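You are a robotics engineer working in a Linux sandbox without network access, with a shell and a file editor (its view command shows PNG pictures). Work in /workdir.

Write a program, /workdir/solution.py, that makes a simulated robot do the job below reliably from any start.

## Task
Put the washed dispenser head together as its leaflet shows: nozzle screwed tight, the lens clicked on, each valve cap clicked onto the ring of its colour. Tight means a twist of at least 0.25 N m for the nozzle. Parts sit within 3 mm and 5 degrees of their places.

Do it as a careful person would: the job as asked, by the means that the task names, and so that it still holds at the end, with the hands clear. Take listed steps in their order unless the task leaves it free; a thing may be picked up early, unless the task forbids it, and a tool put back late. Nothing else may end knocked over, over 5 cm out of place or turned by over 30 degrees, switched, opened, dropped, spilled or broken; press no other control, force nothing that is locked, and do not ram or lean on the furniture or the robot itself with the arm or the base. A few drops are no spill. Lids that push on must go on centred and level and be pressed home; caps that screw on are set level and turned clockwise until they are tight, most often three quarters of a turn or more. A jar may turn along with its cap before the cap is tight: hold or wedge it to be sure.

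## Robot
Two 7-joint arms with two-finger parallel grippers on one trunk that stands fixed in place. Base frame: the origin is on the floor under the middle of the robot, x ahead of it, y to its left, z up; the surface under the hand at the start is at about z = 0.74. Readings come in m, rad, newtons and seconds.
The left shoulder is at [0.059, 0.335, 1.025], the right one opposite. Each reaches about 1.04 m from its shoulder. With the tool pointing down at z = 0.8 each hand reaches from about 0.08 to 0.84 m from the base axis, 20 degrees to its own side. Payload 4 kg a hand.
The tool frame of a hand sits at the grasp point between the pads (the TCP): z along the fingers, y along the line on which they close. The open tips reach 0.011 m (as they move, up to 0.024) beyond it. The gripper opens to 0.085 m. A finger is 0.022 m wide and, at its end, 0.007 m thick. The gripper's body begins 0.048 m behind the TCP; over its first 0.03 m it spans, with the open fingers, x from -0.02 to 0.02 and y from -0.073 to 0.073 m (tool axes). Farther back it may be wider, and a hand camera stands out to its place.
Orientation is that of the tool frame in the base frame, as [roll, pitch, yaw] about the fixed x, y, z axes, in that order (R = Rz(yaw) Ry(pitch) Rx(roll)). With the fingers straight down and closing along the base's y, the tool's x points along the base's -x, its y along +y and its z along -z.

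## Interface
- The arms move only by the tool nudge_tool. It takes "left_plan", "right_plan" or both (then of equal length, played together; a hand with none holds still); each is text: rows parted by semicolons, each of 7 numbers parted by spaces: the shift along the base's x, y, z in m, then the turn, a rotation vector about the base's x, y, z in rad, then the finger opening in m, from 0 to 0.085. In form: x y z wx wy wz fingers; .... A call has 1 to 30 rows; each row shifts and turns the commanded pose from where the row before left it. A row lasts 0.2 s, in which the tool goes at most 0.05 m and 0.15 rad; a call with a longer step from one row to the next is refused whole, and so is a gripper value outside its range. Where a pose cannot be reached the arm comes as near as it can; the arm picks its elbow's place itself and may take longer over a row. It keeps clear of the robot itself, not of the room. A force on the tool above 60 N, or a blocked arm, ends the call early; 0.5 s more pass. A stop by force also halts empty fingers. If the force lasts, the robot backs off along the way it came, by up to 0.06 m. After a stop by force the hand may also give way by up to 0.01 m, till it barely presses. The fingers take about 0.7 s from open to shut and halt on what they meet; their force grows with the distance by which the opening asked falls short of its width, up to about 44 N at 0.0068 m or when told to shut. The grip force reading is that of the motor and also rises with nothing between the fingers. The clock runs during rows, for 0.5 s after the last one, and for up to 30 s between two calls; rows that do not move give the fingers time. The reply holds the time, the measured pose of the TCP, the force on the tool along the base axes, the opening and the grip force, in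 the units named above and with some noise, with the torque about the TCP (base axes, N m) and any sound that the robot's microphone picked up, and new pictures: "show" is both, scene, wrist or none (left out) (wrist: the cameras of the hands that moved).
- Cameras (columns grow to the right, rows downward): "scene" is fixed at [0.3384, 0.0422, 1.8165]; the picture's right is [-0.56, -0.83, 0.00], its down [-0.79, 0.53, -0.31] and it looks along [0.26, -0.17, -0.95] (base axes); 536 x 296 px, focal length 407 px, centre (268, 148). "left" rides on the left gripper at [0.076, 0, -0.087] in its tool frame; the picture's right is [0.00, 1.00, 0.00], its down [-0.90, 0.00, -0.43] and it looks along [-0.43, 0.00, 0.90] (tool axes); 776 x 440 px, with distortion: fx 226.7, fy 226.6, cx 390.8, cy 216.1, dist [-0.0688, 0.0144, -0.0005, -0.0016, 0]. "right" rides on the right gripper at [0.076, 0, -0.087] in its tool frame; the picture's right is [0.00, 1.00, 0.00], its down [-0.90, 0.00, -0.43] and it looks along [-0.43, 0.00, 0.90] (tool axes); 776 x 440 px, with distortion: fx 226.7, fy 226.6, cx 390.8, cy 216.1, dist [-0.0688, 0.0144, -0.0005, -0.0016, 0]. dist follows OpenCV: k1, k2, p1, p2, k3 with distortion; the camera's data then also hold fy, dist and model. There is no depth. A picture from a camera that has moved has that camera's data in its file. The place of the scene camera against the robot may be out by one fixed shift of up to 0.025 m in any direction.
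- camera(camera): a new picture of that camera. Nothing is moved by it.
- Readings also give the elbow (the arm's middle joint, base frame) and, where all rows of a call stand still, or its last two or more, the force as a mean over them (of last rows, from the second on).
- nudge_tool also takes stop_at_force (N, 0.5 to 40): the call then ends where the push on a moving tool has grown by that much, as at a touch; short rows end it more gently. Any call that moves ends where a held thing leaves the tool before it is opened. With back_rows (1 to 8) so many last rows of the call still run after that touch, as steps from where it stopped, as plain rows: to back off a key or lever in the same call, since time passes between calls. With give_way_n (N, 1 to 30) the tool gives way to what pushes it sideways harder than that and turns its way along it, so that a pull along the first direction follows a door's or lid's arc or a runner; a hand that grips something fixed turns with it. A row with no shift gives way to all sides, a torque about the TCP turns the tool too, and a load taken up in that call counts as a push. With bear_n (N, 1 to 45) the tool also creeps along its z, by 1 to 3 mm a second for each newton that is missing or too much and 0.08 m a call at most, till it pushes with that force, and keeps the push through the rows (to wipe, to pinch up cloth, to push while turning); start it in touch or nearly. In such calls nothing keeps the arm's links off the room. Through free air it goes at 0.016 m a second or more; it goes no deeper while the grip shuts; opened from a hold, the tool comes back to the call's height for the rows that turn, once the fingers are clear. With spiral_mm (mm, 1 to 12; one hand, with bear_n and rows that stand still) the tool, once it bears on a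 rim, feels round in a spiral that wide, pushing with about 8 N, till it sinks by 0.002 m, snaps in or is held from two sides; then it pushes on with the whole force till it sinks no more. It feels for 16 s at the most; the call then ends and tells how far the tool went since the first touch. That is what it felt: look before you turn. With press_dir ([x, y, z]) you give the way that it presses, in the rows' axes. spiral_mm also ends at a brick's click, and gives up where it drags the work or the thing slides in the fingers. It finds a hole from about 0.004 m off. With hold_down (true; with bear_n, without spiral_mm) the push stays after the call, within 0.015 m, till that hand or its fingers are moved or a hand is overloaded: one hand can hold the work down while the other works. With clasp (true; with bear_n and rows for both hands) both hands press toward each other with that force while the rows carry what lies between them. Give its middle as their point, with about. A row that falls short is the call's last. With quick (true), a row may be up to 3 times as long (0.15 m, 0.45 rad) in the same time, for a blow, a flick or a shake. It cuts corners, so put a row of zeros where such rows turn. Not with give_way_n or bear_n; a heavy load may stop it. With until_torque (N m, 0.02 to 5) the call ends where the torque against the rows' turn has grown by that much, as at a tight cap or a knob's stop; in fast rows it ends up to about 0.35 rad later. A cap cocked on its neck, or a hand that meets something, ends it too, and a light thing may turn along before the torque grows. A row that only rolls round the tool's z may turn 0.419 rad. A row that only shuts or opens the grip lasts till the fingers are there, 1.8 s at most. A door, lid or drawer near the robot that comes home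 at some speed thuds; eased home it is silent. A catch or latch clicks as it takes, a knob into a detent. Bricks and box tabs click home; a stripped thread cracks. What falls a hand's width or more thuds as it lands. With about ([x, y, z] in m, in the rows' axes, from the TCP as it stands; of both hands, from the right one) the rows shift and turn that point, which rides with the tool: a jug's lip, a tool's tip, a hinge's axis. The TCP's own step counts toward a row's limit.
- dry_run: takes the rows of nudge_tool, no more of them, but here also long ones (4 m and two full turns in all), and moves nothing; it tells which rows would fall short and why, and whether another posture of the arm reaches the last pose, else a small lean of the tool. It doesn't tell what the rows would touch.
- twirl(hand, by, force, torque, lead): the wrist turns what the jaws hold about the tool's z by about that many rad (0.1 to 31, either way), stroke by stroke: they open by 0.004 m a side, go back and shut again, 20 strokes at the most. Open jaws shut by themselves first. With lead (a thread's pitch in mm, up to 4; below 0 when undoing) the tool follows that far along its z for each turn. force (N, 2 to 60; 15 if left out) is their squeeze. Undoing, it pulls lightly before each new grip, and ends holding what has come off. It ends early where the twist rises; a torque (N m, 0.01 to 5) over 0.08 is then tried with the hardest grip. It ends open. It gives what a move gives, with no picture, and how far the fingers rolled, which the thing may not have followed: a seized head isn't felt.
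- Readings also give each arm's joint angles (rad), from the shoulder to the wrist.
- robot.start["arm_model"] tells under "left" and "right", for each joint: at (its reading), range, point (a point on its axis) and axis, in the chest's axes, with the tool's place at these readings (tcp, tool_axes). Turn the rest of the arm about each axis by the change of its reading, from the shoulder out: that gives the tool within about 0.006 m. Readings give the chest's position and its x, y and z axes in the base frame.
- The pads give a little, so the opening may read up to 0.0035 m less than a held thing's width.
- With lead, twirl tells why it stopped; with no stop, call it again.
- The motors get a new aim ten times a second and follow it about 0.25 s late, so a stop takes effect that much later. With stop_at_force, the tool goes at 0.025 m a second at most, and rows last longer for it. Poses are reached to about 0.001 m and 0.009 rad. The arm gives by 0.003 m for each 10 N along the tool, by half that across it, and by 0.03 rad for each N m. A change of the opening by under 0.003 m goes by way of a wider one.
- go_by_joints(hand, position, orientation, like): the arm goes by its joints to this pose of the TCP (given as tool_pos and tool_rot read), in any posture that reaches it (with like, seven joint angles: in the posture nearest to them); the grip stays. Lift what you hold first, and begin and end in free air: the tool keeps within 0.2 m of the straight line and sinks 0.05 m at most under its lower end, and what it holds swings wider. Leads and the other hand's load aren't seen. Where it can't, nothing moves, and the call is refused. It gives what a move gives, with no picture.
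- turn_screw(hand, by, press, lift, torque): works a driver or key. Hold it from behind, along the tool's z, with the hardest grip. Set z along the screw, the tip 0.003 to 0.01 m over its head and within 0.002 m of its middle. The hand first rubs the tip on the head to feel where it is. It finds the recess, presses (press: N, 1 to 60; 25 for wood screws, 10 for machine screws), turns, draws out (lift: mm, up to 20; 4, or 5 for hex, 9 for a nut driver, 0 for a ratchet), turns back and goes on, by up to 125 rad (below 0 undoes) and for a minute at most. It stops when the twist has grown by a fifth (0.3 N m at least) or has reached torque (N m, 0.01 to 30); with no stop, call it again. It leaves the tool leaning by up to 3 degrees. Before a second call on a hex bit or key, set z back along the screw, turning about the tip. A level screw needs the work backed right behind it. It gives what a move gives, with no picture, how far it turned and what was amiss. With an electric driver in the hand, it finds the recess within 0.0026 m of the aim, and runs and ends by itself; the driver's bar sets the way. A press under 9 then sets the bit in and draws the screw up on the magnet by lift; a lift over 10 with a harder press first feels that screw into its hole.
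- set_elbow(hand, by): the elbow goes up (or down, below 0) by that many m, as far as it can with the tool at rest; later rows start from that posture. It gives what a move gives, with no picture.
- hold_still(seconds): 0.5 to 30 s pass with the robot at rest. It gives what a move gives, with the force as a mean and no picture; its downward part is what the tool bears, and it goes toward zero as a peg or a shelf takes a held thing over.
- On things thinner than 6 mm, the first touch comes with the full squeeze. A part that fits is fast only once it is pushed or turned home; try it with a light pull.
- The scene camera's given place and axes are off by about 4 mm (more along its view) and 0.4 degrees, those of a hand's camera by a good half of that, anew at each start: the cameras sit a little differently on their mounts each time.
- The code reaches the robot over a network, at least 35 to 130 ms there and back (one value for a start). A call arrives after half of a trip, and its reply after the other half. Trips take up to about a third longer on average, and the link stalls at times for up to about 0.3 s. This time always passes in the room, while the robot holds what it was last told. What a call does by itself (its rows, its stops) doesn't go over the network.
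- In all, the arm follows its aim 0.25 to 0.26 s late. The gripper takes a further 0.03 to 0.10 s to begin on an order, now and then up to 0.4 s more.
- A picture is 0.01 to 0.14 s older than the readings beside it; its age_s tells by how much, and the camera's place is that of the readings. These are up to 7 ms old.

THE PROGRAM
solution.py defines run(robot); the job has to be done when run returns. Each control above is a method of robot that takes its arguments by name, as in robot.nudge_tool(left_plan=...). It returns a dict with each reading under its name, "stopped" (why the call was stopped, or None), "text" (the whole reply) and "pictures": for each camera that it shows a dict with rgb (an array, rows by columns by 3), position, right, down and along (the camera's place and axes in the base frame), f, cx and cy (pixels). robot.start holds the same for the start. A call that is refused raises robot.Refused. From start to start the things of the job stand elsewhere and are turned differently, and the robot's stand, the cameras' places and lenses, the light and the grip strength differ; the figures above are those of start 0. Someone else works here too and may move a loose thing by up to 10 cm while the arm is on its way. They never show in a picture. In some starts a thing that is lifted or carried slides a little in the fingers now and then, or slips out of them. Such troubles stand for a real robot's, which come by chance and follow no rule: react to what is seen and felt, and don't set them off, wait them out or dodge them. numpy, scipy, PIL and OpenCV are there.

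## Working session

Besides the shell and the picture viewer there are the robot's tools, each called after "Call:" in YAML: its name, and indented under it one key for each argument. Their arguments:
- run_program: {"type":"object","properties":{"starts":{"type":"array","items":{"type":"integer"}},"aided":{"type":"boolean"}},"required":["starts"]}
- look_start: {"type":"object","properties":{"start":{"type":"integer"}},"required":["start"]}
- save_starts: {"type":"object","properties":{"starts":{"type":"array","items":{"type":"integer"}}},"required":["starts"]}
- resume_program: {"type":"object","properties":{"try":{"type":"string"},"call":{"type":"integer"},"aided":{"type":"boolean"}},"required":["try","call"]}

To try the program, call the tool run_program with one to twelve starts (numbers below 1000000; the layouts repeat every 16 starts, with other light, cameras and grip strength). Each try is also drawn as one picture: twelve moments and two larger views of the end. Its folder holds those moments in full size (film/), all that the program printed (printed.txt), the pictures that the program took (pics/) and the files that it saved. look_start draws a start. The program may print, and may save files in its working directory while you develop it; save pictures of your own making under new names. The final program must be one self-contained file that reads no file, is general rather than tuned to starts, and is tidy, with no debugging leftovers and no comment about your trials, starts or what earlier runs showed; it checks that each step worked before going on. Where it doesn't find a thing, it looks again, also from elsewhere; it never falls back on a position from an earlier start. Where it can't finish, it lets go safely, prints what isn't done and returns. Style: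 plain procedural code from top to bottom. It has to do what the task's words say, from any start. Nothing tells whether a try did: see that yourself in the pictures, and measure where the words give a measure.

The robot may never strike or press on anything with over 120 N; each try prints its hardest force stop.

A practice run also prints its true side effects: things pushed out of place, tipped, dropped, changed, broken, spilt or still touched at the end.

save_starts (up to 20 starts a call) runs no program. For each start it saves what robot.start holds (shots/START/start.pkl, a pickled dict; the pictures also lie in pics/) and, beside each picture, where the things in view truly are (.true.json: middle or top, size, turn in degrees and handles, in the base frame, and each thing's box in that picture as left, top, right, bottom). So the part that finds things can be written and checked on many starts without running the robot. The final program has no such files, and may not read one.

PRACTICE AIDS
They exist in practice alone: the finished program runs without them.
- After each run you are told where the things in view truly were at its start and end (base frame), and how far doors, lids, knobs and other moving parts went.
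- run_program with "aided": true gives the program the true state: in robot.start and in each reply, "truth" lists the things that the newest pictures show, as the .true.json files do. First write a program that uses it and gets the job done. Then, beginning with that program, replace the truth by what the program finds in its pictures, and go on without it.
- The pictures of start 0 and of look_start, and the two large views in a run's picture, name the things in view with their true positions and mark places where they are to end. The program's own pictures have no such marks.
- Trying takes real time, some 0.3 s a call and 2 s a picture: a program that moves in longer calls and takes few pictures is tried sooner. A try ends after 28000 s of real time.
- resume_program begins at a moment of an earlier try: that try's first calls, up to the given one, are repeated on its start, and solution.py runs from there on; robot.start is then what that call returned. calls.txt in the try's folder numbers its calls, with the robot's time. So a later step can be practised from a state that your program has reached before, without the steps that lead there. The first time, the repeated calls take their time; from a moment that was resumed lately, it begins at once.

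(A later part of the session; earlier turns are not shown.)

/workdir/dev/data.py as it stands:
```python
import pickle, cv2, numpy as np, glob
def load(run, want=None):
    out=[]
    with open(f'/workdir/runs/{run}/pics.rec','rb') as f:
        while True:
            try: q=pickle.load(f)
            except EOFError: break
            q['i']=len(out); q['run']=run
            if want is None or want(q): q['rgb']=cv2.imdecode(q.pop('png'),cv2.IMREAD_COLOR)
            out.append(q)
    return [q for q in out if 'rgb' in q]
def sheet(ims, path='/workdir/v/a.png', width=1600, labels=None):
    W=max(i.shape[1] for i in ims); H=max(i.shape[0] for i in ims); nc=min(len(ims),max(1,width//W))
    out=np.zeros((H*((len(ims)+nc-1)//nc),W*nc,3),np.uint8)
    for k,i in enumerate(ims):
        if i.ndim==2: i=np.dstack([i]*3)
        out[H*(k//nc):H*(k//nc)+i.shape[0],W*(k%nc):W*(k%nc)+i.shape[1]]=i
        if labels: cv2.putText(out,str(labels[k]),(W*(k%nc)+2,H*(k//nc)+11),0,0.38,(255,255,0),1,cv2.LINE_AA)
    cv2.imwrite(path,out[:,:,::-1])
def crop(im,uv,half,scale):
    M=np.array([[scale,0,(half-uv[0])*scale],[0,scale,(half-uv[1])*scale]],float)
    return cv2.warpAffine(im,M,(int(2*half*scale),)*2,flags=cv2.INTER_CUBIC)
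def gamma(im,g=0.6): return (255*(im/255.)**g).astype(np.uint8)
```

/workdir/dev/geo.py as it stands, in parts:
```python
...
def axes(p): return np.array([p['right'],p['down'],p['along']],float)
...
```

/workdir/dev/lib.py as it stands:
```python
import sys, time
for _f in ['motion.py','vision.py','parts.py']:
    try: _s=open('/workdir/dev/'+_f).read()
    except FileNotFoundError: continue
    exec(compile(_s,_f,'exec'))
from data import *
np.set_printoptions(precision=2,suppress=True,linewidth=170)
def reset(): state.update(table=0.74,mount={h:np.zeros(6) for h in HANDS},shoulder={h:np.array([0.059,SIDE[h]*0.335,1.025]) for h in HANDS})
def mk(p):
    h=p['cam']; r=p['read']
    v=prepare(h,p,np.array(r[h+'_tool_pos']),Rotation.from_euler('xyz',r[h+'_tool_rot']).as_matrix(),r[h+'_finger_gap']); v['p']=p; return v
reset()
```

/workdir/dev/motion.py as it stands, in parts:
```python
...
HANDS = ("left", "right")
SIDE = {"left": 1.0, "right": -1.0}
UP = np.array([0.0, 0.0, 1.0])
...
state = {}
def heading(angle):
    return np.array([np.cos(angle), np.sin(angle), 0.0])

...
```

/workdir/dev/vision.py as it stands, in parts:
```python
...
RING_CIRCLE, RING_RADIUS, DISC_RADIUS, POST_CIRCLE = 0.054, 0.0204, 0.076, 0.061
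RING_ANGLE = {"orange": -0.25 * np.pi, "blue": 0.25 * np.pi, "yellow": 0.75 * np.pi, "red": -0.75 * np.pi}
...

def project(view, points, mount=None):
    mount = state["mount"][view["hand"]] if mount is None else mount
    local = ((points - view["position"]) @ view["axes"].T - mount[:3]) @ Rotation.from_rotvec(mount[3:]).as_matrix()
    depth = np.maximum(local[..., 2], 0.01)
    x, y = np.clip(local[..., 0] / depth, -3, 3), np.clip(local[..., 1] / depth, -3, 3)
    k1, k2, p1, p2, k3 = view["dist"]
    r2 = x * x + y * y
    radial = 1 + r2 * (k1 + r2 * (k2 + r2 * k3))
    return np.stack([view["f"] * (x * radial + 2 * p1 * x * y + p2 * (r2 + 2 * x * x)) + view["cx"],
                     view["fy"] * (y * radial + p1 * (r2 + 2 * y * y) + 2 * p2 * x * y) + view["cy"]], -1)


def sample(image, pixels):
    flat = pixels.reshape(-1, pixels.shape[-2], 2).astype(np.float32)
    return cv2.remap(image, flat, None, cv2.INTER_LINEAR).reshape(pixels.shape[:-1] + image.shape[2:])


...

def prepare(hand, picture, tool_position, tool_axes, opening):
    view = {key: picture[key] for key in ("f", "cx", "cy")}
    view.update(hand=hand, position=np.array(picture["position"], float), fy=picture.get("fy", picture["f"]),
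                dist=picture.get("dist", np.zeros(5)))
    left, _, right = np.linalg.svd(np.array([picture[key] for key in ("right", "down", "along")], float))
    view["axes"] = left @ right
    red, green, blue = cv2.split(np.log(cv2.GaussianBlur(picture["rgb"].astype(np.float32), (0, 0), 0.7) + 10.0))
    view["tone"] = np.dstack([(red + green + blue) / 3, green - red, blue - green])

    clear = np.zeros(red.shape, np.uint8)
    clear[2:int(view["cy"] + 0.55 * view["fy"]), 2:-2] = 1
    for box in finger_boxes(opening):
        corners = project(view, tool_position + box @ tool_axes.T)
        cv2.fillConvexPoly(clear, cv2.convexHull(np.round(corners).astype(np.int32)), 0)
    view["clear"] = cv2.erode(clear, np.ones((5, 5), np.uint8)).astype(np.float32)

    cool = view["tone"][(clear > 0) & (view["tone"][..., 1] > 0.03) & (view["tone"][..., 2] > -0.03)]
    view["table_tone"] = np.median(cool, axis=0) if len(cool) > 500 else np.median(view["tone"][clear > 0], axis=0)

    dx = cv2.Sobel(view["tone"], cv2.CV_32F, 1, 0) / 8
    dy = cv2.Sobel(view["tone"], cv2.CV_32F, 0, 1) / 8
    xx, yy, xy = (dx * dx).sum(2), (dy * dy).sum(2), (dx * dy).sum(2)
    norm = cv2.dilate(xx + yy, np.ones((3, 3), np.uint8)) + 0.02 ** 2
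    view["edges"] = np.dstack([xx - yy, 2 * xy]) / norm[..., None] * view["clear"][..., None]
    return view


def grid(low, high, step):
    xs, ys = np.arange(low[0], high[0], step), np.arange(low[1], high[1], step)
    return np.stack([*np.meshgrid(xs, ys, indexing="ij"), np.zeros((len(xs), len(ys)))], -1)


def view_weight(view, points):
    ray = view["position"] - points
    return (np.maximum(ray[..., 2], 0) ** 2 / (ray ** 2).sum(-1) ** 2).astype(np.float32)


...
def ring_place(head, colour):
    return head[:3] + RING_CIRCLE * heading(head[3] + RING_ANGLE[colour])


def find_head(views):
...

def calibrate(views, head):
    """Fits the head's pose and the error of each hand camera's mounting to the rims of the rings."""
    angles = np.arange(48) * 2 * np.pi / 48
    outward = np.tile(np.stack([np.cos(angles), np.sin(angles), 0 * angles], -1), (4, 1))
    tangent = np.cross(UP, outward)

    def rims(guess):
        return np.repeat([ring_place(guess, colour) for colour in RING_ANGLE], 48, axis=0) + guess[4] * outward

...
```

View /workdir/v/a.png

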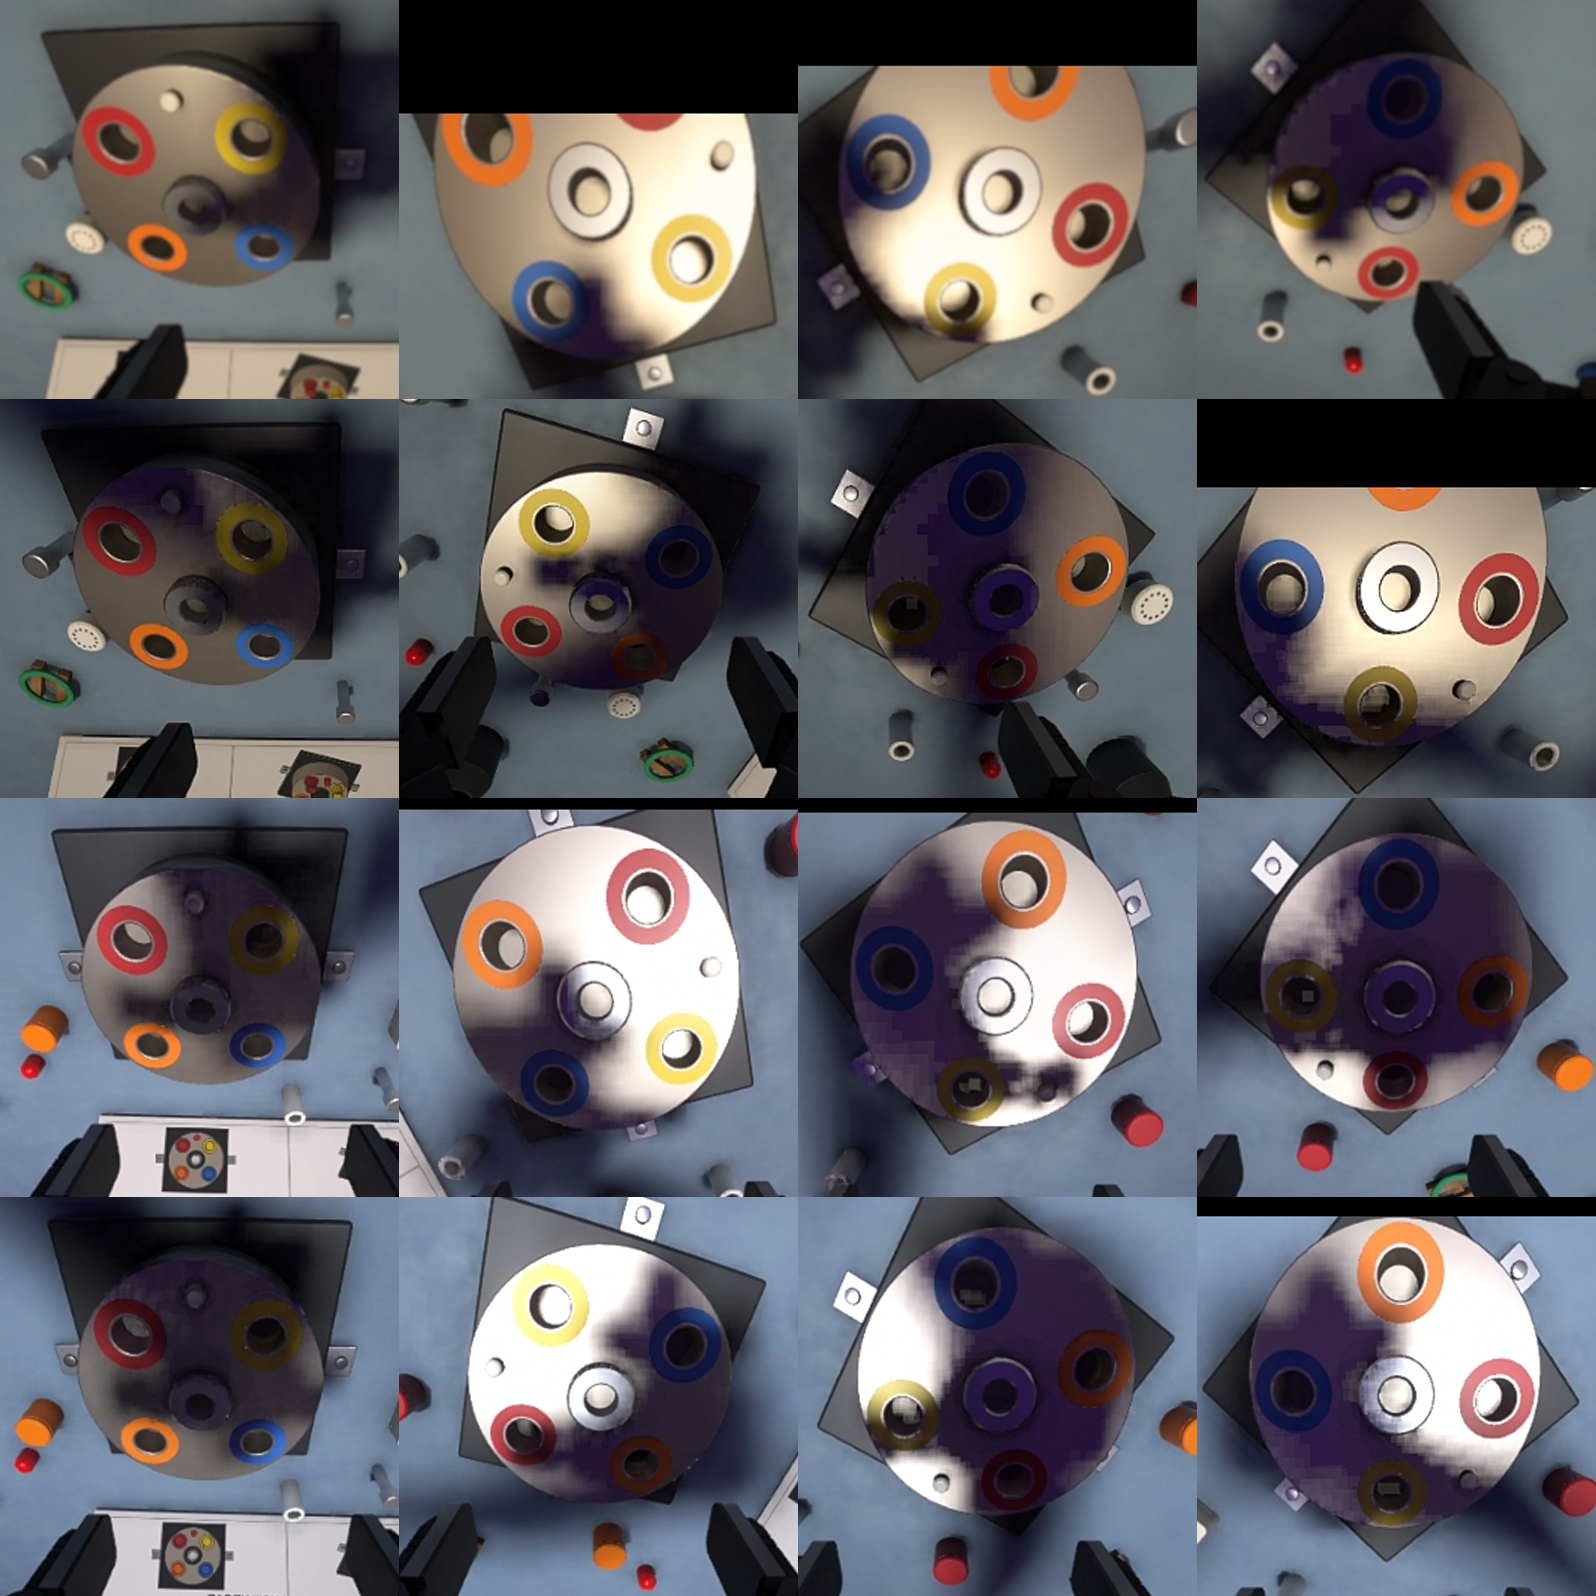

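```bash
cd /workdir/dev && python - <<'EOF'
s=open('vision.py').read()
i=s.index('def calibrate')
s=s[:i]+'''def across(view, points, tangents):
    """The pixels of points on an outline, and the outline's normals there."""
    pixels = project(view, points)
    along = project(view, points + 1e-4 * tangents) - pixels
    return pixels, along[..., ::-1] * [1, -1] / (np.linalg.norm(along, axis=-1, keepdims=True) + 1e-9)


def edge_fit(view, points, tangents, shifts):
    """For each shift of an outline: the sum of its agreement with the picture's edges, and the count of its points in view."""
    nx, ny = across(view, points, tangents)[1].T
    pixels = project(view, points + shifts[:, None])
    return (sample(view["edges"], pixels) * np.c_[nx * nx - ny * ny, 2 * nx * ny]).sum((1, 2)), sample(view["clear"], pixels).sum(1)


def snap(view, points, tangents, span):
    """Where the strongest edge lies within span pixels of each point of an outline, and how far to trust it."""
    pixels, normals = across(view, points, tangents)
    offsets = np.arange(-span - 2, span + 2.01, 0.125)
    lines = pixels[:, None] + offsets[:, None] * normals[:, None]
    slope = np.linalg.norm(ndimage.gaussian_filter1d(sample(view["rgb"], lines), 5, axis=1, order=1), axis=2)[:, 16:-16]
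    peak = slope.argmax(1)
    found = pixels + offsets[16 + peak, None] * normals
    nx, ny = normals.T
    agreement = (sample(view["edges"], found[None])[0] * np.c_[nx * nx - ny * ny, 2 * nx * ny]).sum(1)
    return found, normals, np.maximum(agreement, 0) * (peak > 0) * (peak < slope.shape[1] - 1)


def ring_rims(head, radius=RING_RADIUS):
    """Points and tangents of the rings' outer rims, save where they run close to the edge of the disc."""
    outward = heading(np.add.outer(head[3] + np.array(list(RING_ANGLE.values())), np.radians(np.linspace(35, 325, 40))))
    centres = np.array([ring_place(head, colour) for colour in RING_ANGLE])
    return (centres[:, None] + radius * outward).reshape(-1, 3), np.cross(UP, outward).reshape(-1, 3)


def calibrate(views, head):
    """Fits the head's pose and the error of each hand camera's mounting to the rims of the rings."""
    def misses(guess, seen):
        mounts = dict(zip(HANDS, guess[5:].reshape(2, 6)))
        result = [guess[5:] / np.tile([0.002] * 3 + [0.004] * 3, 2)]
        for view, (found, normals, trust) in zip(views, seen):
            miss = ((project(view, ring_rims(guess[:4], guess[4])[0], mounts[view["hand"]]) - found) * normals).sum(1)
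            result.append(trust * np.arctan(miss / 0.5))
        return np.concatenate(result)

    guess = np.r_[head, RING_RADIUS, np.zeros(12)]
    for reach in (0.007, 0.002, 0.0, 0.0):
        shifts = grid((-reach, -reach), (reach + 1e-6, reach + 1e-6), 0.0005).reshape(-1, 3)
        points, tangents = ring_rims(guess[:4], guess[4])
        seen = [snap(view, points + shifts[edge_fit(view, points, tangents, shifts)[0].argmax()], tangents, 1.5) for view in views]
        guess = least_squares(lambda x: misses(x, seen), guess, x_scale=0.001).x
        state["mount"] = dict(zip(HANDS, guess[5:].reshape(2, 6)))
    state['ring_r'] = guess[4]; state['seen']=seen
    return guess[:4], np.mean([trust.mean() for _, _, trust in seen])
'''
s=s.replace('''    red, green, blue = cv2.split(np.log(cv2.GaussianBlur(picture["rgb"].astype(np.float32), (0, 0), 0.7) + 10.0))''','''    view["rgb"] = picture["rgb"].astype(np.float32)
    red, green, blue = cv2.split(np.log(cv2.GaussianBlur(view["rgb"], (0, 0), 0.7) + 10.0))''')
s=s.replace("result.append(trust * np.arctan(miss / 0.5))","result.append(trust * miss / (1 + (miss / 0.5) ** 2) ** 0.25 / 0.5)")
open('vision.py','w').write(s)
m=open('motion.py').read()
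m=m.replace("return np.array([np.cos(angle), np.sin(angle), 0.0])","return np.stack([np.cos(angle), np.sin(angle), np.zeros_like(angle)], -1)")
open('motion.py','w').write(m)
EOF
cat > t4.py <<'EOF'
from lib import *
for run in ['009_start0','009_start1','009_start2','009_start11']:
    reset(); t0=time.time()
    V=[mk(p) for p in load(run,lambda q:q['tag']=='survey')]; t1=time.time()
    head0=find_head(V); print(run,head0*1000,state['head_score'])
    H=[mk(p) for p in load(run,lambda q:q['tag']=='head')]; t1=time.time()
    S=[v for v in V if sample(v['clear'],project(v,ring_rims(head0)[0])[None]).mean()>0.3 and np.linalg.norm((v['position']-head0[:3])[:2])<0.3]
    for name,views in [('H',H),('L',H[:4]),('R',H[4:]),('S',S),('H+S',H+S)]:
        reset(); t1=time.time()
        head,res=calibrate(views,head0); print('   ',name,len(views),head*1000,'%.2f %.2f'%(res,state['ring_r']*1000),state['mount']['left']*1000,state['mount']['right']*1000,'%.1f'%(time.time()-t1))
    pickle.dump((head,state['mount']),open(f'/workdir/runs/{run}/cal.pkl','wb'))
    P=ring_rims(head,state['ring_r'])[0]
    out=[]
    for v,(f,n,t) in zip(views,state['seen']):
        m=((project(v,P)-f)*n).sum(1); g=t>0.3
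        sh=np.linalg.lstsq(n[g],m[g],rcond=None)[0]
        out.append('%.2f(%.2f %.2f)'%(np.median(np.abs(m[g])),*sh))
    print('    ',*out)
EOF
python t4.py
```

```text
009_start0 [582. -70. 795.   0.] 0.7273827
    H 8 [582.15 -69.91 796.62  -1.08] 0.77 20.33 [ 0.4   2.38 -0.8   4.    4.39 -0.75] [ 0.28  2.23 -0.97  1.94  1.27  2.91] 1.8
    L 4 [581.69 -69.69 797.27   0.66] 0.75 20.28 [ 0.46  2.87 -0.72  5.49  3.65  1.09] [-0.  0. -0. -0. -0.  0.] 0.7
    R 4 [582.69 -70.06 796.06  -2.5 ] 0.79 20.39 [ 0.  0. -0.  0.  0. -0.] [ 0.48  1.49 -1.05 -0.6   1.55  0.11] 0.6
    S 4 [580.71 -70.5  794.57   0.38] 0.69 20.40 [ 0.05  0.07  0.7   3.03  2.94 -0.31] [-0.09 -0.05 -0.72  1.8   1.58 -3.68] 0.7
    H+S 12 [582.49 -69.94 796.32   1.55] 0.74 20.36 [ 0.17  1.66 -0.86  1.23  5.7  -2.22] [ 0.09  2.06 -0.98  1.65  3.22 -0.91] 2.8
     0.37(0.25 0.18) 0.50(-0.76 0.24) 0.31(-0.16 -0.24) 0.38(0.58 -0.07) 0.25(0.14 -0.30) 0.25(-0.23 -0.08) 0.25(-0.12 0.19) 0.26(0.33 0.26) 0.12(0.11 -0.02) 0.24(-0.23 -0.12) 0.25(-0.27 -0.29) 0.12(0.05 0.09)
009_start1 [582.  28. 795.   0.] 0.7606836
    H 8 [582.04  29.82 794.34   0.57] 0.81 20.34 [ 2.87 -0.39  2.66 -1.65 -3.74 -0.47] [-2.05 -0.83 -2.17 -2.88  4.63 -0.46] 1.7
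    L 4 [582.1   30.28 795.11   2.33] 0.81 20.33 [ 1.78  0.46  1.3  -0.78  1.55 -0.16] [-0.  0.  0.  0. -0.  0.] 0.7
    R 4 [581.82  29.44 793.75   2.52] 0.81 20.34 [-0.  0. -0.  0. -0. -0.] [-1.64 -0.79 -0.7  -0.37  3.48 -3.27] 0.6
    S 4 [582.07  29.26 794.45   0.59] 0.65 20.36 [0.94 0.54 1.81 0.63 1.4  1.67] [-0.94 -0.52 -1.78 -1.63  1.01 -2.36] 0.6
    H+S 12 [582.03  29.76 794.11   0.8 ] 0.76 20.34 [ 3.12 -0.3   2.85 -0.51 -4.75 -1.17] [-1.87 -0.86 -1.67 -2.15  4.07 -0.76] 2.3
     0.24(-0.24 -0.14) 0.25(-0.09 -0.19) 0.25(0.30 -0.17) 0.50(0.14 0.84) 0.25(0.31 0.14) 0.13(0.02 -0.02) 0.37(-0.29 -0.47) 0.25(-0.27 0.20) 0.12(-0.05 -0.10) 0.12(0.04 0.08) 0.13(0.11 0.19) 0.25(0.17 -0.24)
009_start2 [580. -20. 795.   0.] 0.758482
    H 8 [581.85 -19.5  794.81  -2.92] 0.81 20.36 [ 0.84  3.09 -2.5   9.41 -4.36  4.84] [-0.35  0.89 -1.69 -3.9   2.09 -0.64] 2.9
    L 4 [582.45 -19.55 796.2   -3.22] 0.81 20.37 [ 0.47  2.05 -5.04  0.11 -2.47  2.41] [-0. -0.  0. -0.  0.  0.] 0.9
    R 4 [581.23 -19.38 795.3    1.38] 0.81 20.35 [-0. -0.  0.  0.  0.  0.] [-1.33  1.82 -1.3   0.31  5.92 -0.18] 0.7
    S 4 [581.31 -19.65 791.87  -0.32] 0.64 20.38 [ 0.15 -0.79 -1.63  0.31 -0.79  0.31] [-0.14  0.79  1.62  1.29  0.75 -1.44] 0.8
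    H+S 12 [581.76 -19.5  795.5   -1.68] 0.75 20.35 [ 1.38  2.56 -3.52  4.66 -5.75  1.86] [ 0.04  1.29 -1.98 -3.42  0.26 -0.63] 3.7
     0.50(-0.33 -0.74) 0.37(0.52 -0.27) 0.25(0.12 0.44) 0.62(-0.84 0.41) 0.26(-0.08 0.42) 0.24(0.24 0.21) 0.26(0.23 -0.40) 0.64(-0.78 -0.68) 0.12(-0.08 -0.07) 0.13(0.14 0.16) 0.13(0.04 0.18) 0.12(0.01 -0.11)
009_start11 [582.  78. 795.   0.] 0.6627027
    H 8 [582.24  79.77 794.18  -1.89] 0.76 20.37 [ 1.6  -1.76 -0.48 -3.46  4.12  1.35] [ 1.35  0.27 -0.48 -0.98  1.75  0.26] 1.7
    L 4 [582.34  80.38 794.64   0.03] 0.79 20.35 [ 1.3  -0.98 -1.91 -2.51  5.49  1.73] [-0. -0. -0.  0.  0. -0.] 0.6
    R 4 [581.87  79.21 794.31  -0.64] 0.73 20.38 [ 0. -0.  0. -0. -0.  0.] [ 1.51  0.21  0.52 -0.3   1.72 -2.18] 0.6
    S 4 [582.71  77.42 793.83  -0.25] 0.71 20.34 [-0.68 -0.3  -0.79 -1.61  2.22  0.51] [ 0.67  0.3   0.77 -4.84 -1.93 -4.1 ] 0.6
    H+S 12 [582.25  79.91 794.31  -1.06] 0.74 20.36 [ 2.28 -2.04 -1.05 -5.8   1.08 -0.45] [ 2.66 -0.94 -1.1  -7.51 -3.29 -1.86] 2.8
     0.13(0.04 -0.08) 0.13(0.07 -0.05) 0.37(0.25 -0.39) 0.37(0.05 0.49) 0.25(0.34 0.08) 0.25(0.20 -0.39) 0.37(-0.49 -0.02) 0.38(-0.40 -0.12) 0.25(-0.30 -0.06) 0.13(-0.12 0.15) 0.25(-0.07 0.39) 0.25(0.23 -0.29)
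```

```bash
cd /workdir/dev && python - <<'EOF'
from lib import *
np.set_printoptions(precision=5)
ps=load('009_start2',lambda q:q['tag']=='head')
p=ps[0]; print({k:v for k,v in p.items() if k not in('rgb','truth','read')}); print(p['read'])
np.set_printoptions(precision=2)
for p in ps:
    h=p['cam']; r=p['read']; R=Rotation.from_euler('xyz',r[h+'_tool_rot']).as_matrix(); A=np.array([p[k] for k in('right','down','along')])
    C=A@R
    if p is ps[0] : C0=C
    print(h,R.T@(np.array(p['position'])-r[h+'_tool_pos'])*1000,Rotation.from_matrix(C@C0.T).as_rotvec()*1000,p.get('age_s'),p['f'],p['fy'],p['cx'],p['cy'],np.array(r[h+'_joint angles']))
EOF
```

```text
{'position': array([0.472 , 0.0011, 0.9877]), 'right': array([ 0.0001,  1.    , -0.0028]), 'down': array([0.7361, 0.0018, 0.6769]), 'along': array([ 0.6769, -0.0021, -0.7361]), 'f': 226.7, 'cx': 390.8, 'cy': 216.1, 'fy': 226.6, 'dist': array([-0.0688,  0.0144, -0.0005, -0.0016,  0.    ]), 'model': 'radial', 'age_s': 0.04, 'cam': 'left', 'tag': 'head', 'i': 7, 'run': '009_start2'}
{'stopped': None, 't': 19.0, 'left_tool_pos': [0.5694, 0.0007, 0.9263], 'left_tool_rot': [-3.136, 0.298, -3.141], 'left_contact_force': [0.4, -0.3, 0.1], 'left_wrist_torque': [0.01, -0.01, 0.02], 'left_finger_gap': 0.0852, 'left_grip_force': 0.0, 'left_joint angles': [0.284, 0.749, -0.703, 1.379, 0.787, 1.051, 1.977], 'left_elbow': [0.3352, 0.2588, 1.3351], 'right_tool_pos': [0.2996, -0.5219, 1.0201], 'right_tool_rot': [-3.14, 0.002, 1.545], 'right_contact_force': [0.2, -0.7, 0.6], 'right_wrist_torque': [-0.01, 0.01, -0.02], 'right_finger_gap': 0.0851, 'right_grip_force': 0.1, 'right_joint angles': [-0.852, 0.042, -0.182, 1.908, 0.01, 1.194, 2.213], 'right_elbow': [0.0667, -0.3466, 1.4467], "left joints allow a turn about the tool's z of":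 [1.222, -6.283], 'chest position': [0.0002, -0.0003, 1.0247], 'chest axes': [[1.0, -0.0001, 0.0], [0.0001, 1.0, 0.0], [0.0, 0.0, 1.0]]}
left [ 75.08  -0.03 -87.29] [0. 0. 0.] 0.04 226.7 226.6 390.8 216.1 [ 0.28  0.75 -0.7   1.38  0.79  1.05  1.98]
left [ 75.79  -0.63 -87.38] [0.29 1.6  1.89] 0.025 226.7 226.6 390.8 216.1 [ 0.27  0.86 -0.49  1.12  0.38  1.25  1.11]
left [ 76.2   -0.56 -87.25] [-0.12  2.96  1.02] 0.019 226.7 226.6 390.8 216.1 [ 0.46  0.73 -0.21  1.28  0.15  1.14 -0.14]
left [ 75.95   0.29 -87.33] [-1.78  2.93  1.8 ] 0.027 226.7 226.6 390.8 216.1 [ 0.7   0.81  0.12  1.13 -0.09  1.22 -1.34]
right [ 76.4    0.16 -87.7 ] [-0.14  0.74 -0.5 ] 0.046 226.7 226.6 390.8 216.1 [ 0.45  0.68 -0.38  1.4   0.55  0.94  2.13]
right [ 76.07  -0.83 -87.64] [-2.96  1.51  1.78] 0.02 226.7 226.6 390.8 216.1 [ 0.43  0.81 -0.15  1.13  0.13  1.22  1.25]
right [ 75.14  -0.25 -87.35] [-1.34  4.61  2.17] 0.048 226.7 226.6 390.8 216.1 [ 0.65  0.72  0.14  1.3  -0.1   1.13  0.04]
right [ 75.08   0.72 -87.65] [0.51 3.76 1.61] 0.046 226.7 226.6 390.8 216.1 [ 0.86  0.83  0.47  1.13 -0.35  1.26 -1.18]
```

```bash
cd /workdir/dev && python - <<'EOF'
from lib import *
for run in ['009_start0','009_start1','009_start2','009_start11']:
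  ps=load(run)
  for h in HANDS:
    A=[];b=[];A2=[];b2=[];T=[]
    N=np.array([[0,1,0],[-np.cos(.4451),0,-np.sin(.4451)],[-np.sin(.4451),0,np.cos(.4451)]])
    for p in ps:
        if p['cam']!=h: continue
        r=p['read']; R=Rotation.from_euler('xyz',r[h+'_tool_rot']).as_matrix(); X=np.array([p[k] for k in('right','down','along')])
        A.append(np.c_[R,np.eye(3)]); b.append(np.array(p['position'])-r[h+'_tool_pos'])
        b2.append(Rotation.from_matrix(X.T@N@R.T).as_rotvec()); T.append(r[h+'_tool_pos'])
    A=np.concatenate(A); 
    for nm,bb in (('pos',b),('rot',b2)):
        bb=np.concatenate(bb)*1000
        x=np.linalg.lstsq(A,bb,rcond=None)[0]; x0=np.linalg.lstsq(A[:,:3],bb,rcond=None)[0]
        print(run,h,nm,len(b),x,'res',(A@x-bb).reshape(-1,3).std(0),'w/o base',(A[:,:3]@x0-bb).reshape(-1,3).std(0))
EOF
```

```text
009_start0 left pos 22 [ 75.71   0.03 -87.04  -0.46   0.15   0.22] res [0.17 0.13 0.15] w/o base [0.17 0.16 0.15]
009_start0 left rot 22 [ 0.02  0.44 -0.5   0.04 -1.03 -1.61] res [0.59 0.54 0.58] w/o base [0.65 0.53 0.58]
009_start0 right pos 57 [ 75.71   0.03 -87.01   0.5   -0.17   0.38] res [0.17 0.2  0.23] w/o base [0.23 0.25 0.23]
009_start0 right rot 57 [-0.15  0.25 -1.79  0.19 -0.97 -2.98] res [0.59 0.48 0.79] w/o base [0.65 0.57 0.79]
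009_start1 left pos 49 [ 75.67   0.05 -86.94   0.1    0.41   0.26] res [0.13 0.15 0.13] w/o base [0.21 0.16 0.13]
009_start1 left rot 49 [ 0.21  0.19  2.97 -1.85 -0.54  2.4 ] res [0.54 0.66 0.62] w/o base [0.67 0.95 0.62]
009_start1 right pos 44 [ 75.72  -0.02 -88.74  -0.05  -0.5   -1.41] res [0.16 0.15 0.16] w/o base [0.26 0.22 0.16]
009_start1 right rot 44 [ 0.07  0.26  1.62 -1.66 -0.58  0.97] res [0.47 0.68 0.55] w/o base [0.83 0.85 0.55]
009_start2 left pos 40 [ 75.69  -0.02 -87.34   0.64  -0.02  -0.05] res [0.13 0.16 0.17] w/o base [0.19 0.25 0.17]
009_start2 left rot 40 [0.02 0.28 3.65 1.44 0.21 4.26] res [0.62 0.62 0.6 ] w/o base [0.73 0.75 0.6 ]
009_start2 right pos 46 [ 75.7    0.04 -87.37  -0.76   0.13   0.17] res [0.14 0.18 0.13] w/o base [0.28 0.23 0.13]
009_start2 right rot 46 [0.1  0.26 3.8  1.26 0.03 4.14] res [0.73 0.69 0.77] w/o base [0.84 0.75 0.77]
009_start11 left pos 51 [ 75.66   0.   -87.17   0.26   0.52   0.09] res [0.13 0.17 0.16] w/o base [0.16 0.19 0.16]
009_start11 left rot 51 [-0.13  0.45 -1.79 -0.59  0.37 -1.46] res [0.52 0.61 0.7 ] w/o base [0.52 0.63 0.71]
009_start11 right pos 34 [ 75.76  -0.02 -86.8   -0.32  -0.63   0.59] res [0.17 0.16 0.16] w/o base [0.32 0.23 0.17]
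009_start11 right rot 34 [-0.07 -0.02 -0.59 -0.2   0.46 -0.29] res [0.66 0.58 0.62] w/o base [0.7  0.58 0.62]
```

```bash
cd /workdir/dev && python - <<'EOF'
s=open('vision.py').read()
i=s.index('def project'); j=s.index('    depth = np.maximum')
s=s[:i]+'''def mounting(picture, position, axes):
    """A hand camera's place and turn in the frame of its tool, as the robot gives them."""
    camera_axes = np.array([picture[key] for key in ("right", "down", "along")], float).T
    return np.r_[(picture["position"] - position) @ axes, Rotation.from_matrix(axes.T @ camera_axes).as_rotvec()]


def eye(view):
    return view["position"] + view["axes"] @ state["mount"][view["hand"]][:3]


def project(view, points, mount=None):
    mount = state["mount"][view["hand"]] if mount is None else mount
    local = (points - (view["position"] + view["axes"] @ mount[:3])) @ (view["axes"] @ cv2.Rodrigues(mount[3:])[0])
'''+s[j:]
i=s.index('def prepare'); j=s.index('    view["rgb"] =')
s=s[:i]+'''def prepare(hand, picture, tool_position, tool_axes, opening):
    view = {key: picture[key] for key in ("f", "cx", "cy")}
    view.update(hand=hand, position=tool_position, axes=tool_axes, fy=picture.get("fy", picture["f"]), dist=picture.get("dist", np.zeros(5)))
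'''+s[j:]
s=s.replace('ray = view["position"] - points','ray = eye(view) - points')
s=s.replace("result = [guess[5:] / np.tile([0.002] * 3 + [0.004] * 3, 2)]","result = [(guess[5:] - given) / np.tile([0.002] * 3 + [0.005] * 3, 2)]")
s=s.replace("    guess = np.r_[head, RING_RADIUS, np.zeros(12)]","    given = np.concatenate([state[\"mount\"][hand] for hand in HANDS])\n    guess = np.r_[head, RING_RADIUS, given]")
open('vision.py','w').write(s)
open('lib.py','w').write('''import sys, time
for _f in ['motion.py','vision.py','parts.py','plan.py']:
    try: _s=open('/workdir/dev/'+_f).read()
    except FileNotFoundError: continue
    exec(compile(_s,_f,'exec'))
from data import *
np.set_printoptions(precision=2,suppress=True,linewidth=170)
NOM=np.r_[0.0757,0,-0.087,Rotation.from_matrix(np.array([[0,1,0],[-np.cos(.4451),0,-np.sin(.4451)],[-np.sin(.4451),0,np.cos(.4451)]]).T).as_rotvec()]
def reset(): state.update(table=0.74,mount={h:NOM.copy() for h in HANDS},shoulder={h:np.array([0.059,SIDE[h]*0.335,1.025]) for h in HANDS})
def mk(p):
    h=p['cam']; r=p['read']
    v=prepare(h,p,np.array(r[h+'_tool_pos']),Rotation.from_euler('xyz',r[h+'_tool_rot']).as_matrix(),r[h+'_finger_gap']); v['p']=p; return v
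def cal(run):
    reset(); state['head'],state['mount']=pickle.load(open(f'/workdir/runs/{run}/cal.pkl','rb'))
reset()
''')
t=open('t4.py').read().replace("state['mount']['left']*1000,state['mount']['right']*1000","(state['mount']['left']-NOM)*1000,(state['mount']['right']-NOM)*1000")
open('t4.py','w').write(t)
EOF
python t4.py
```

```text
009_start0 [582. -70. 795.   0.] 0.72007185
    H 8 [582.15 -69.91 795.9    1.65] 0.77 20.32 [-2.43  0.12 -0.93  2.12  9.69  1.05] [-1.18  0.36 -1.88  0.33  1.94 -2.87] 1.9
    L 4 [582.13 -69.84 796.57   3.6 ] 0.75 20.27 [-2.5   0.18 -1.5   2.24  9.77 -0.17] [0. 0. 0. 0. 0. 0.] 1.0
    R 4 [582.1  -69.97 795.09  -1.53] 0.79 20.38 [0. 0. 0. 0. 0. 0.] [-0.88  0.52 -1.14  0.1   0.43 -0.58] 0.8
    S 4 [580.7  -70.4  794.22   0.88] 0.69 20.40 [-0.18  0.21  0.66  0.14  4.9  -0.29] [ 0.16 -0.24 -0.7  -0.87  1.3  -3.53] 1.3
    H+S 12 [582.11 -69.94 796.39   1.4 ] 0.74 20.34 [-1.68  0.44 -1.44  0.22  5.63 -0.02] [-0.49  0.13 -2.32 -3.27 -0.02 -2.89] 2.4
     0.25(0.20 -0.16) 0.25(-0.27 0.00) 0.13(0.06 -0.06) 0.25(-0.08 0.15) 0.13(0.03 0.00) 0.12(-0.03 -0.18) 0.13(-0.17 0.09) 0.13(0.23 -0.09) 0.12(0.04 0.04) 0.25(-0.03 0.13) 0.13(-0.04 -0.03) 0.13(-0.00 0.13)
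009_start1 [582.  28. 795.   0.] 0.7515573
    H 8 [581.82  30.25 795.41   4.32] 0.81 20.34 [-1.03  1.71  0.55 -2.06  0.91 -2.04] [ 1.17 -1.99 -2.11 -3.41  2.62 -5.75] 1.6
    L 4 [581.77  30.24 795.79   3.96] 0.81 20.33 [-0.97  1.71  0.24 -2.52  0.56 -1.93] [0. 0. 0. 0. 0. 0.] 0.9
    R 4 [581.87  30.27 794.98   4.55] 0.81 20.35 [0. 0. 0. 0. 0. 0.] [ 1.1  -1.96 -1.75 -2.9   3.02 -5.8 ] 0.8
    S 4 [581.71  29.46 794.22   0.1 ] 0.65 20.35 [-1.38  1.18  1.49  0.91  1.54  2.29] [ 1.43 -1.29 -1.49  0.12 -1.88 -2.19] 0.8
    H+S 12 [581.95  30.19 795.49  -0.06] 0.76 20.34 [-1.39  2.13  0.36  1.    0.25  2.02] [ 1.31 -1.93 -2.18 -3.77  1.4  -1.32] 2.5
     0.12(0.10 0.02) 0.13(-0.03 0.06) 0.13(-0.07 -0.15) 0.12(0.05 0.06) 0.13(0.15 -0.05) 0.13(-0.21 0.11) 0.12(-0.06 -0.01) 0.13(0.06 -0.08) 0.12(-0.07 0.01) 0.12(0.02 -0.02) 0.12(0.09 0.05) 0.12(0.02 -0.02)
009_start2 [582. -20. 795.   0.] 0.7708812
    H 8 [582.09 -19.8  794.24   0.87] 0.81 20.35 [ 0.39 -0.67 -3.87 -2.26  3.58 -0.38] [-0.92 -1.33 -1.24 -4.8   5.28 -1.13] 1.8
    L 4 [582.02 -19.74 794.77   0.2 ] 0.81 20.36 [ 0.53 -0.73 -4.3  -3.33  3.03  0.2 ] [ 0. -0.  0.  0.  0.  0.] 0.7
    R 4 [582.17 -19.84 793.82   1.47] 0.81 20.34 [ 0. -0.  0.  0.  0.  0.] [-1.04 -1.17 -0.95 -3.61  5.4  -1.75] 0.8
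    S 4 [581.65 -19.94 791.41   0.51] 0.65 20.38 [ 1.14  0.18 -1.12 -1.23 -0.41 -1.24] [-1.12 -0.17  1.09  0.33  1.93 -3.29] 1.4
    H+S 12 [582.07 -19.82 794.54   0.79] 0.76 20.36 [ 0.84 -0.32 -4.2  -2.76  0.67 -1.1 ] [-0.61 -0.89 -1.46 -4.45  2.31 -1.63] 2.5
     0.12(0.08 -0.08) 0.12(-0.09 -0.06) 0.13(-0.10 -0.09) 0.25(0.09 0.26) 0.13(0.16 0.01) 0.13(-0.17 -0.10) 0.12(-0.00 0.09) 0.13(-0.02 -0.07) 0.12(0.04 -0.06) 0.13(0.04 0.10) 0.13(-0.05 0.05) 0.13(0.05 -0.01)
009_start11 [582.  78. 795.   0.] 0.6587797
    H 8 [582.09  79.94 794.6   -0.26] 0.76 20.35 [ 1.08  1.93 -1.49 -3.04  2.57 -0.28] [-0.98  1.65 -0.32  1.28  1.36 -2.47] 2.4
    L 4 [582.36  79.91 794.07  -2.17] 0.79 20.33 [ 1.27  2.03 -0.93 -3.13  1.36  1.88] [0. 0. 0. 0. 0. 0.] 0.8
    R 4 [581.87  79.91 795.21   0.92] 0.73 20.37 [ 0. -0.  0.  0.  0.  0.] [-1.    1.49 -0.86  0.52  1.86 -4.07] 0.8
    S 4 [582.65  77.59 793.02   1.72] 0.71 20.34 [ 0.    0.02  0.21 -1.99  2.24 -2.12] [-0.02  0.01 -0.19  0.31 -6.45 -6.58] 0.8
    H+S 12 [581.85  79.97 794.57   2.8 ] 0.74 20.35 [ 1.24  1.65 -1.36 -4.78  3.31 -2.92] [-0.27  1.5  -0.24 -1.89 -0.35 -6.39] 2.9
     0.13(-0.07 -0.02) 0.12(-0.01 -0.08) 0.13(0.14 0.19) 0.13(-0.18 -0.14) 0.12(0.07 -0.02) 0.25(0.28 0.26) 0.25(-0.22 0.13) 0.13(-0.01 -0.25) 0.13(0.20 0.08) 0.12(-0.01 -0.02) 0.23(0.02 -0.27) 0.13(-0.08 0.27)
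```

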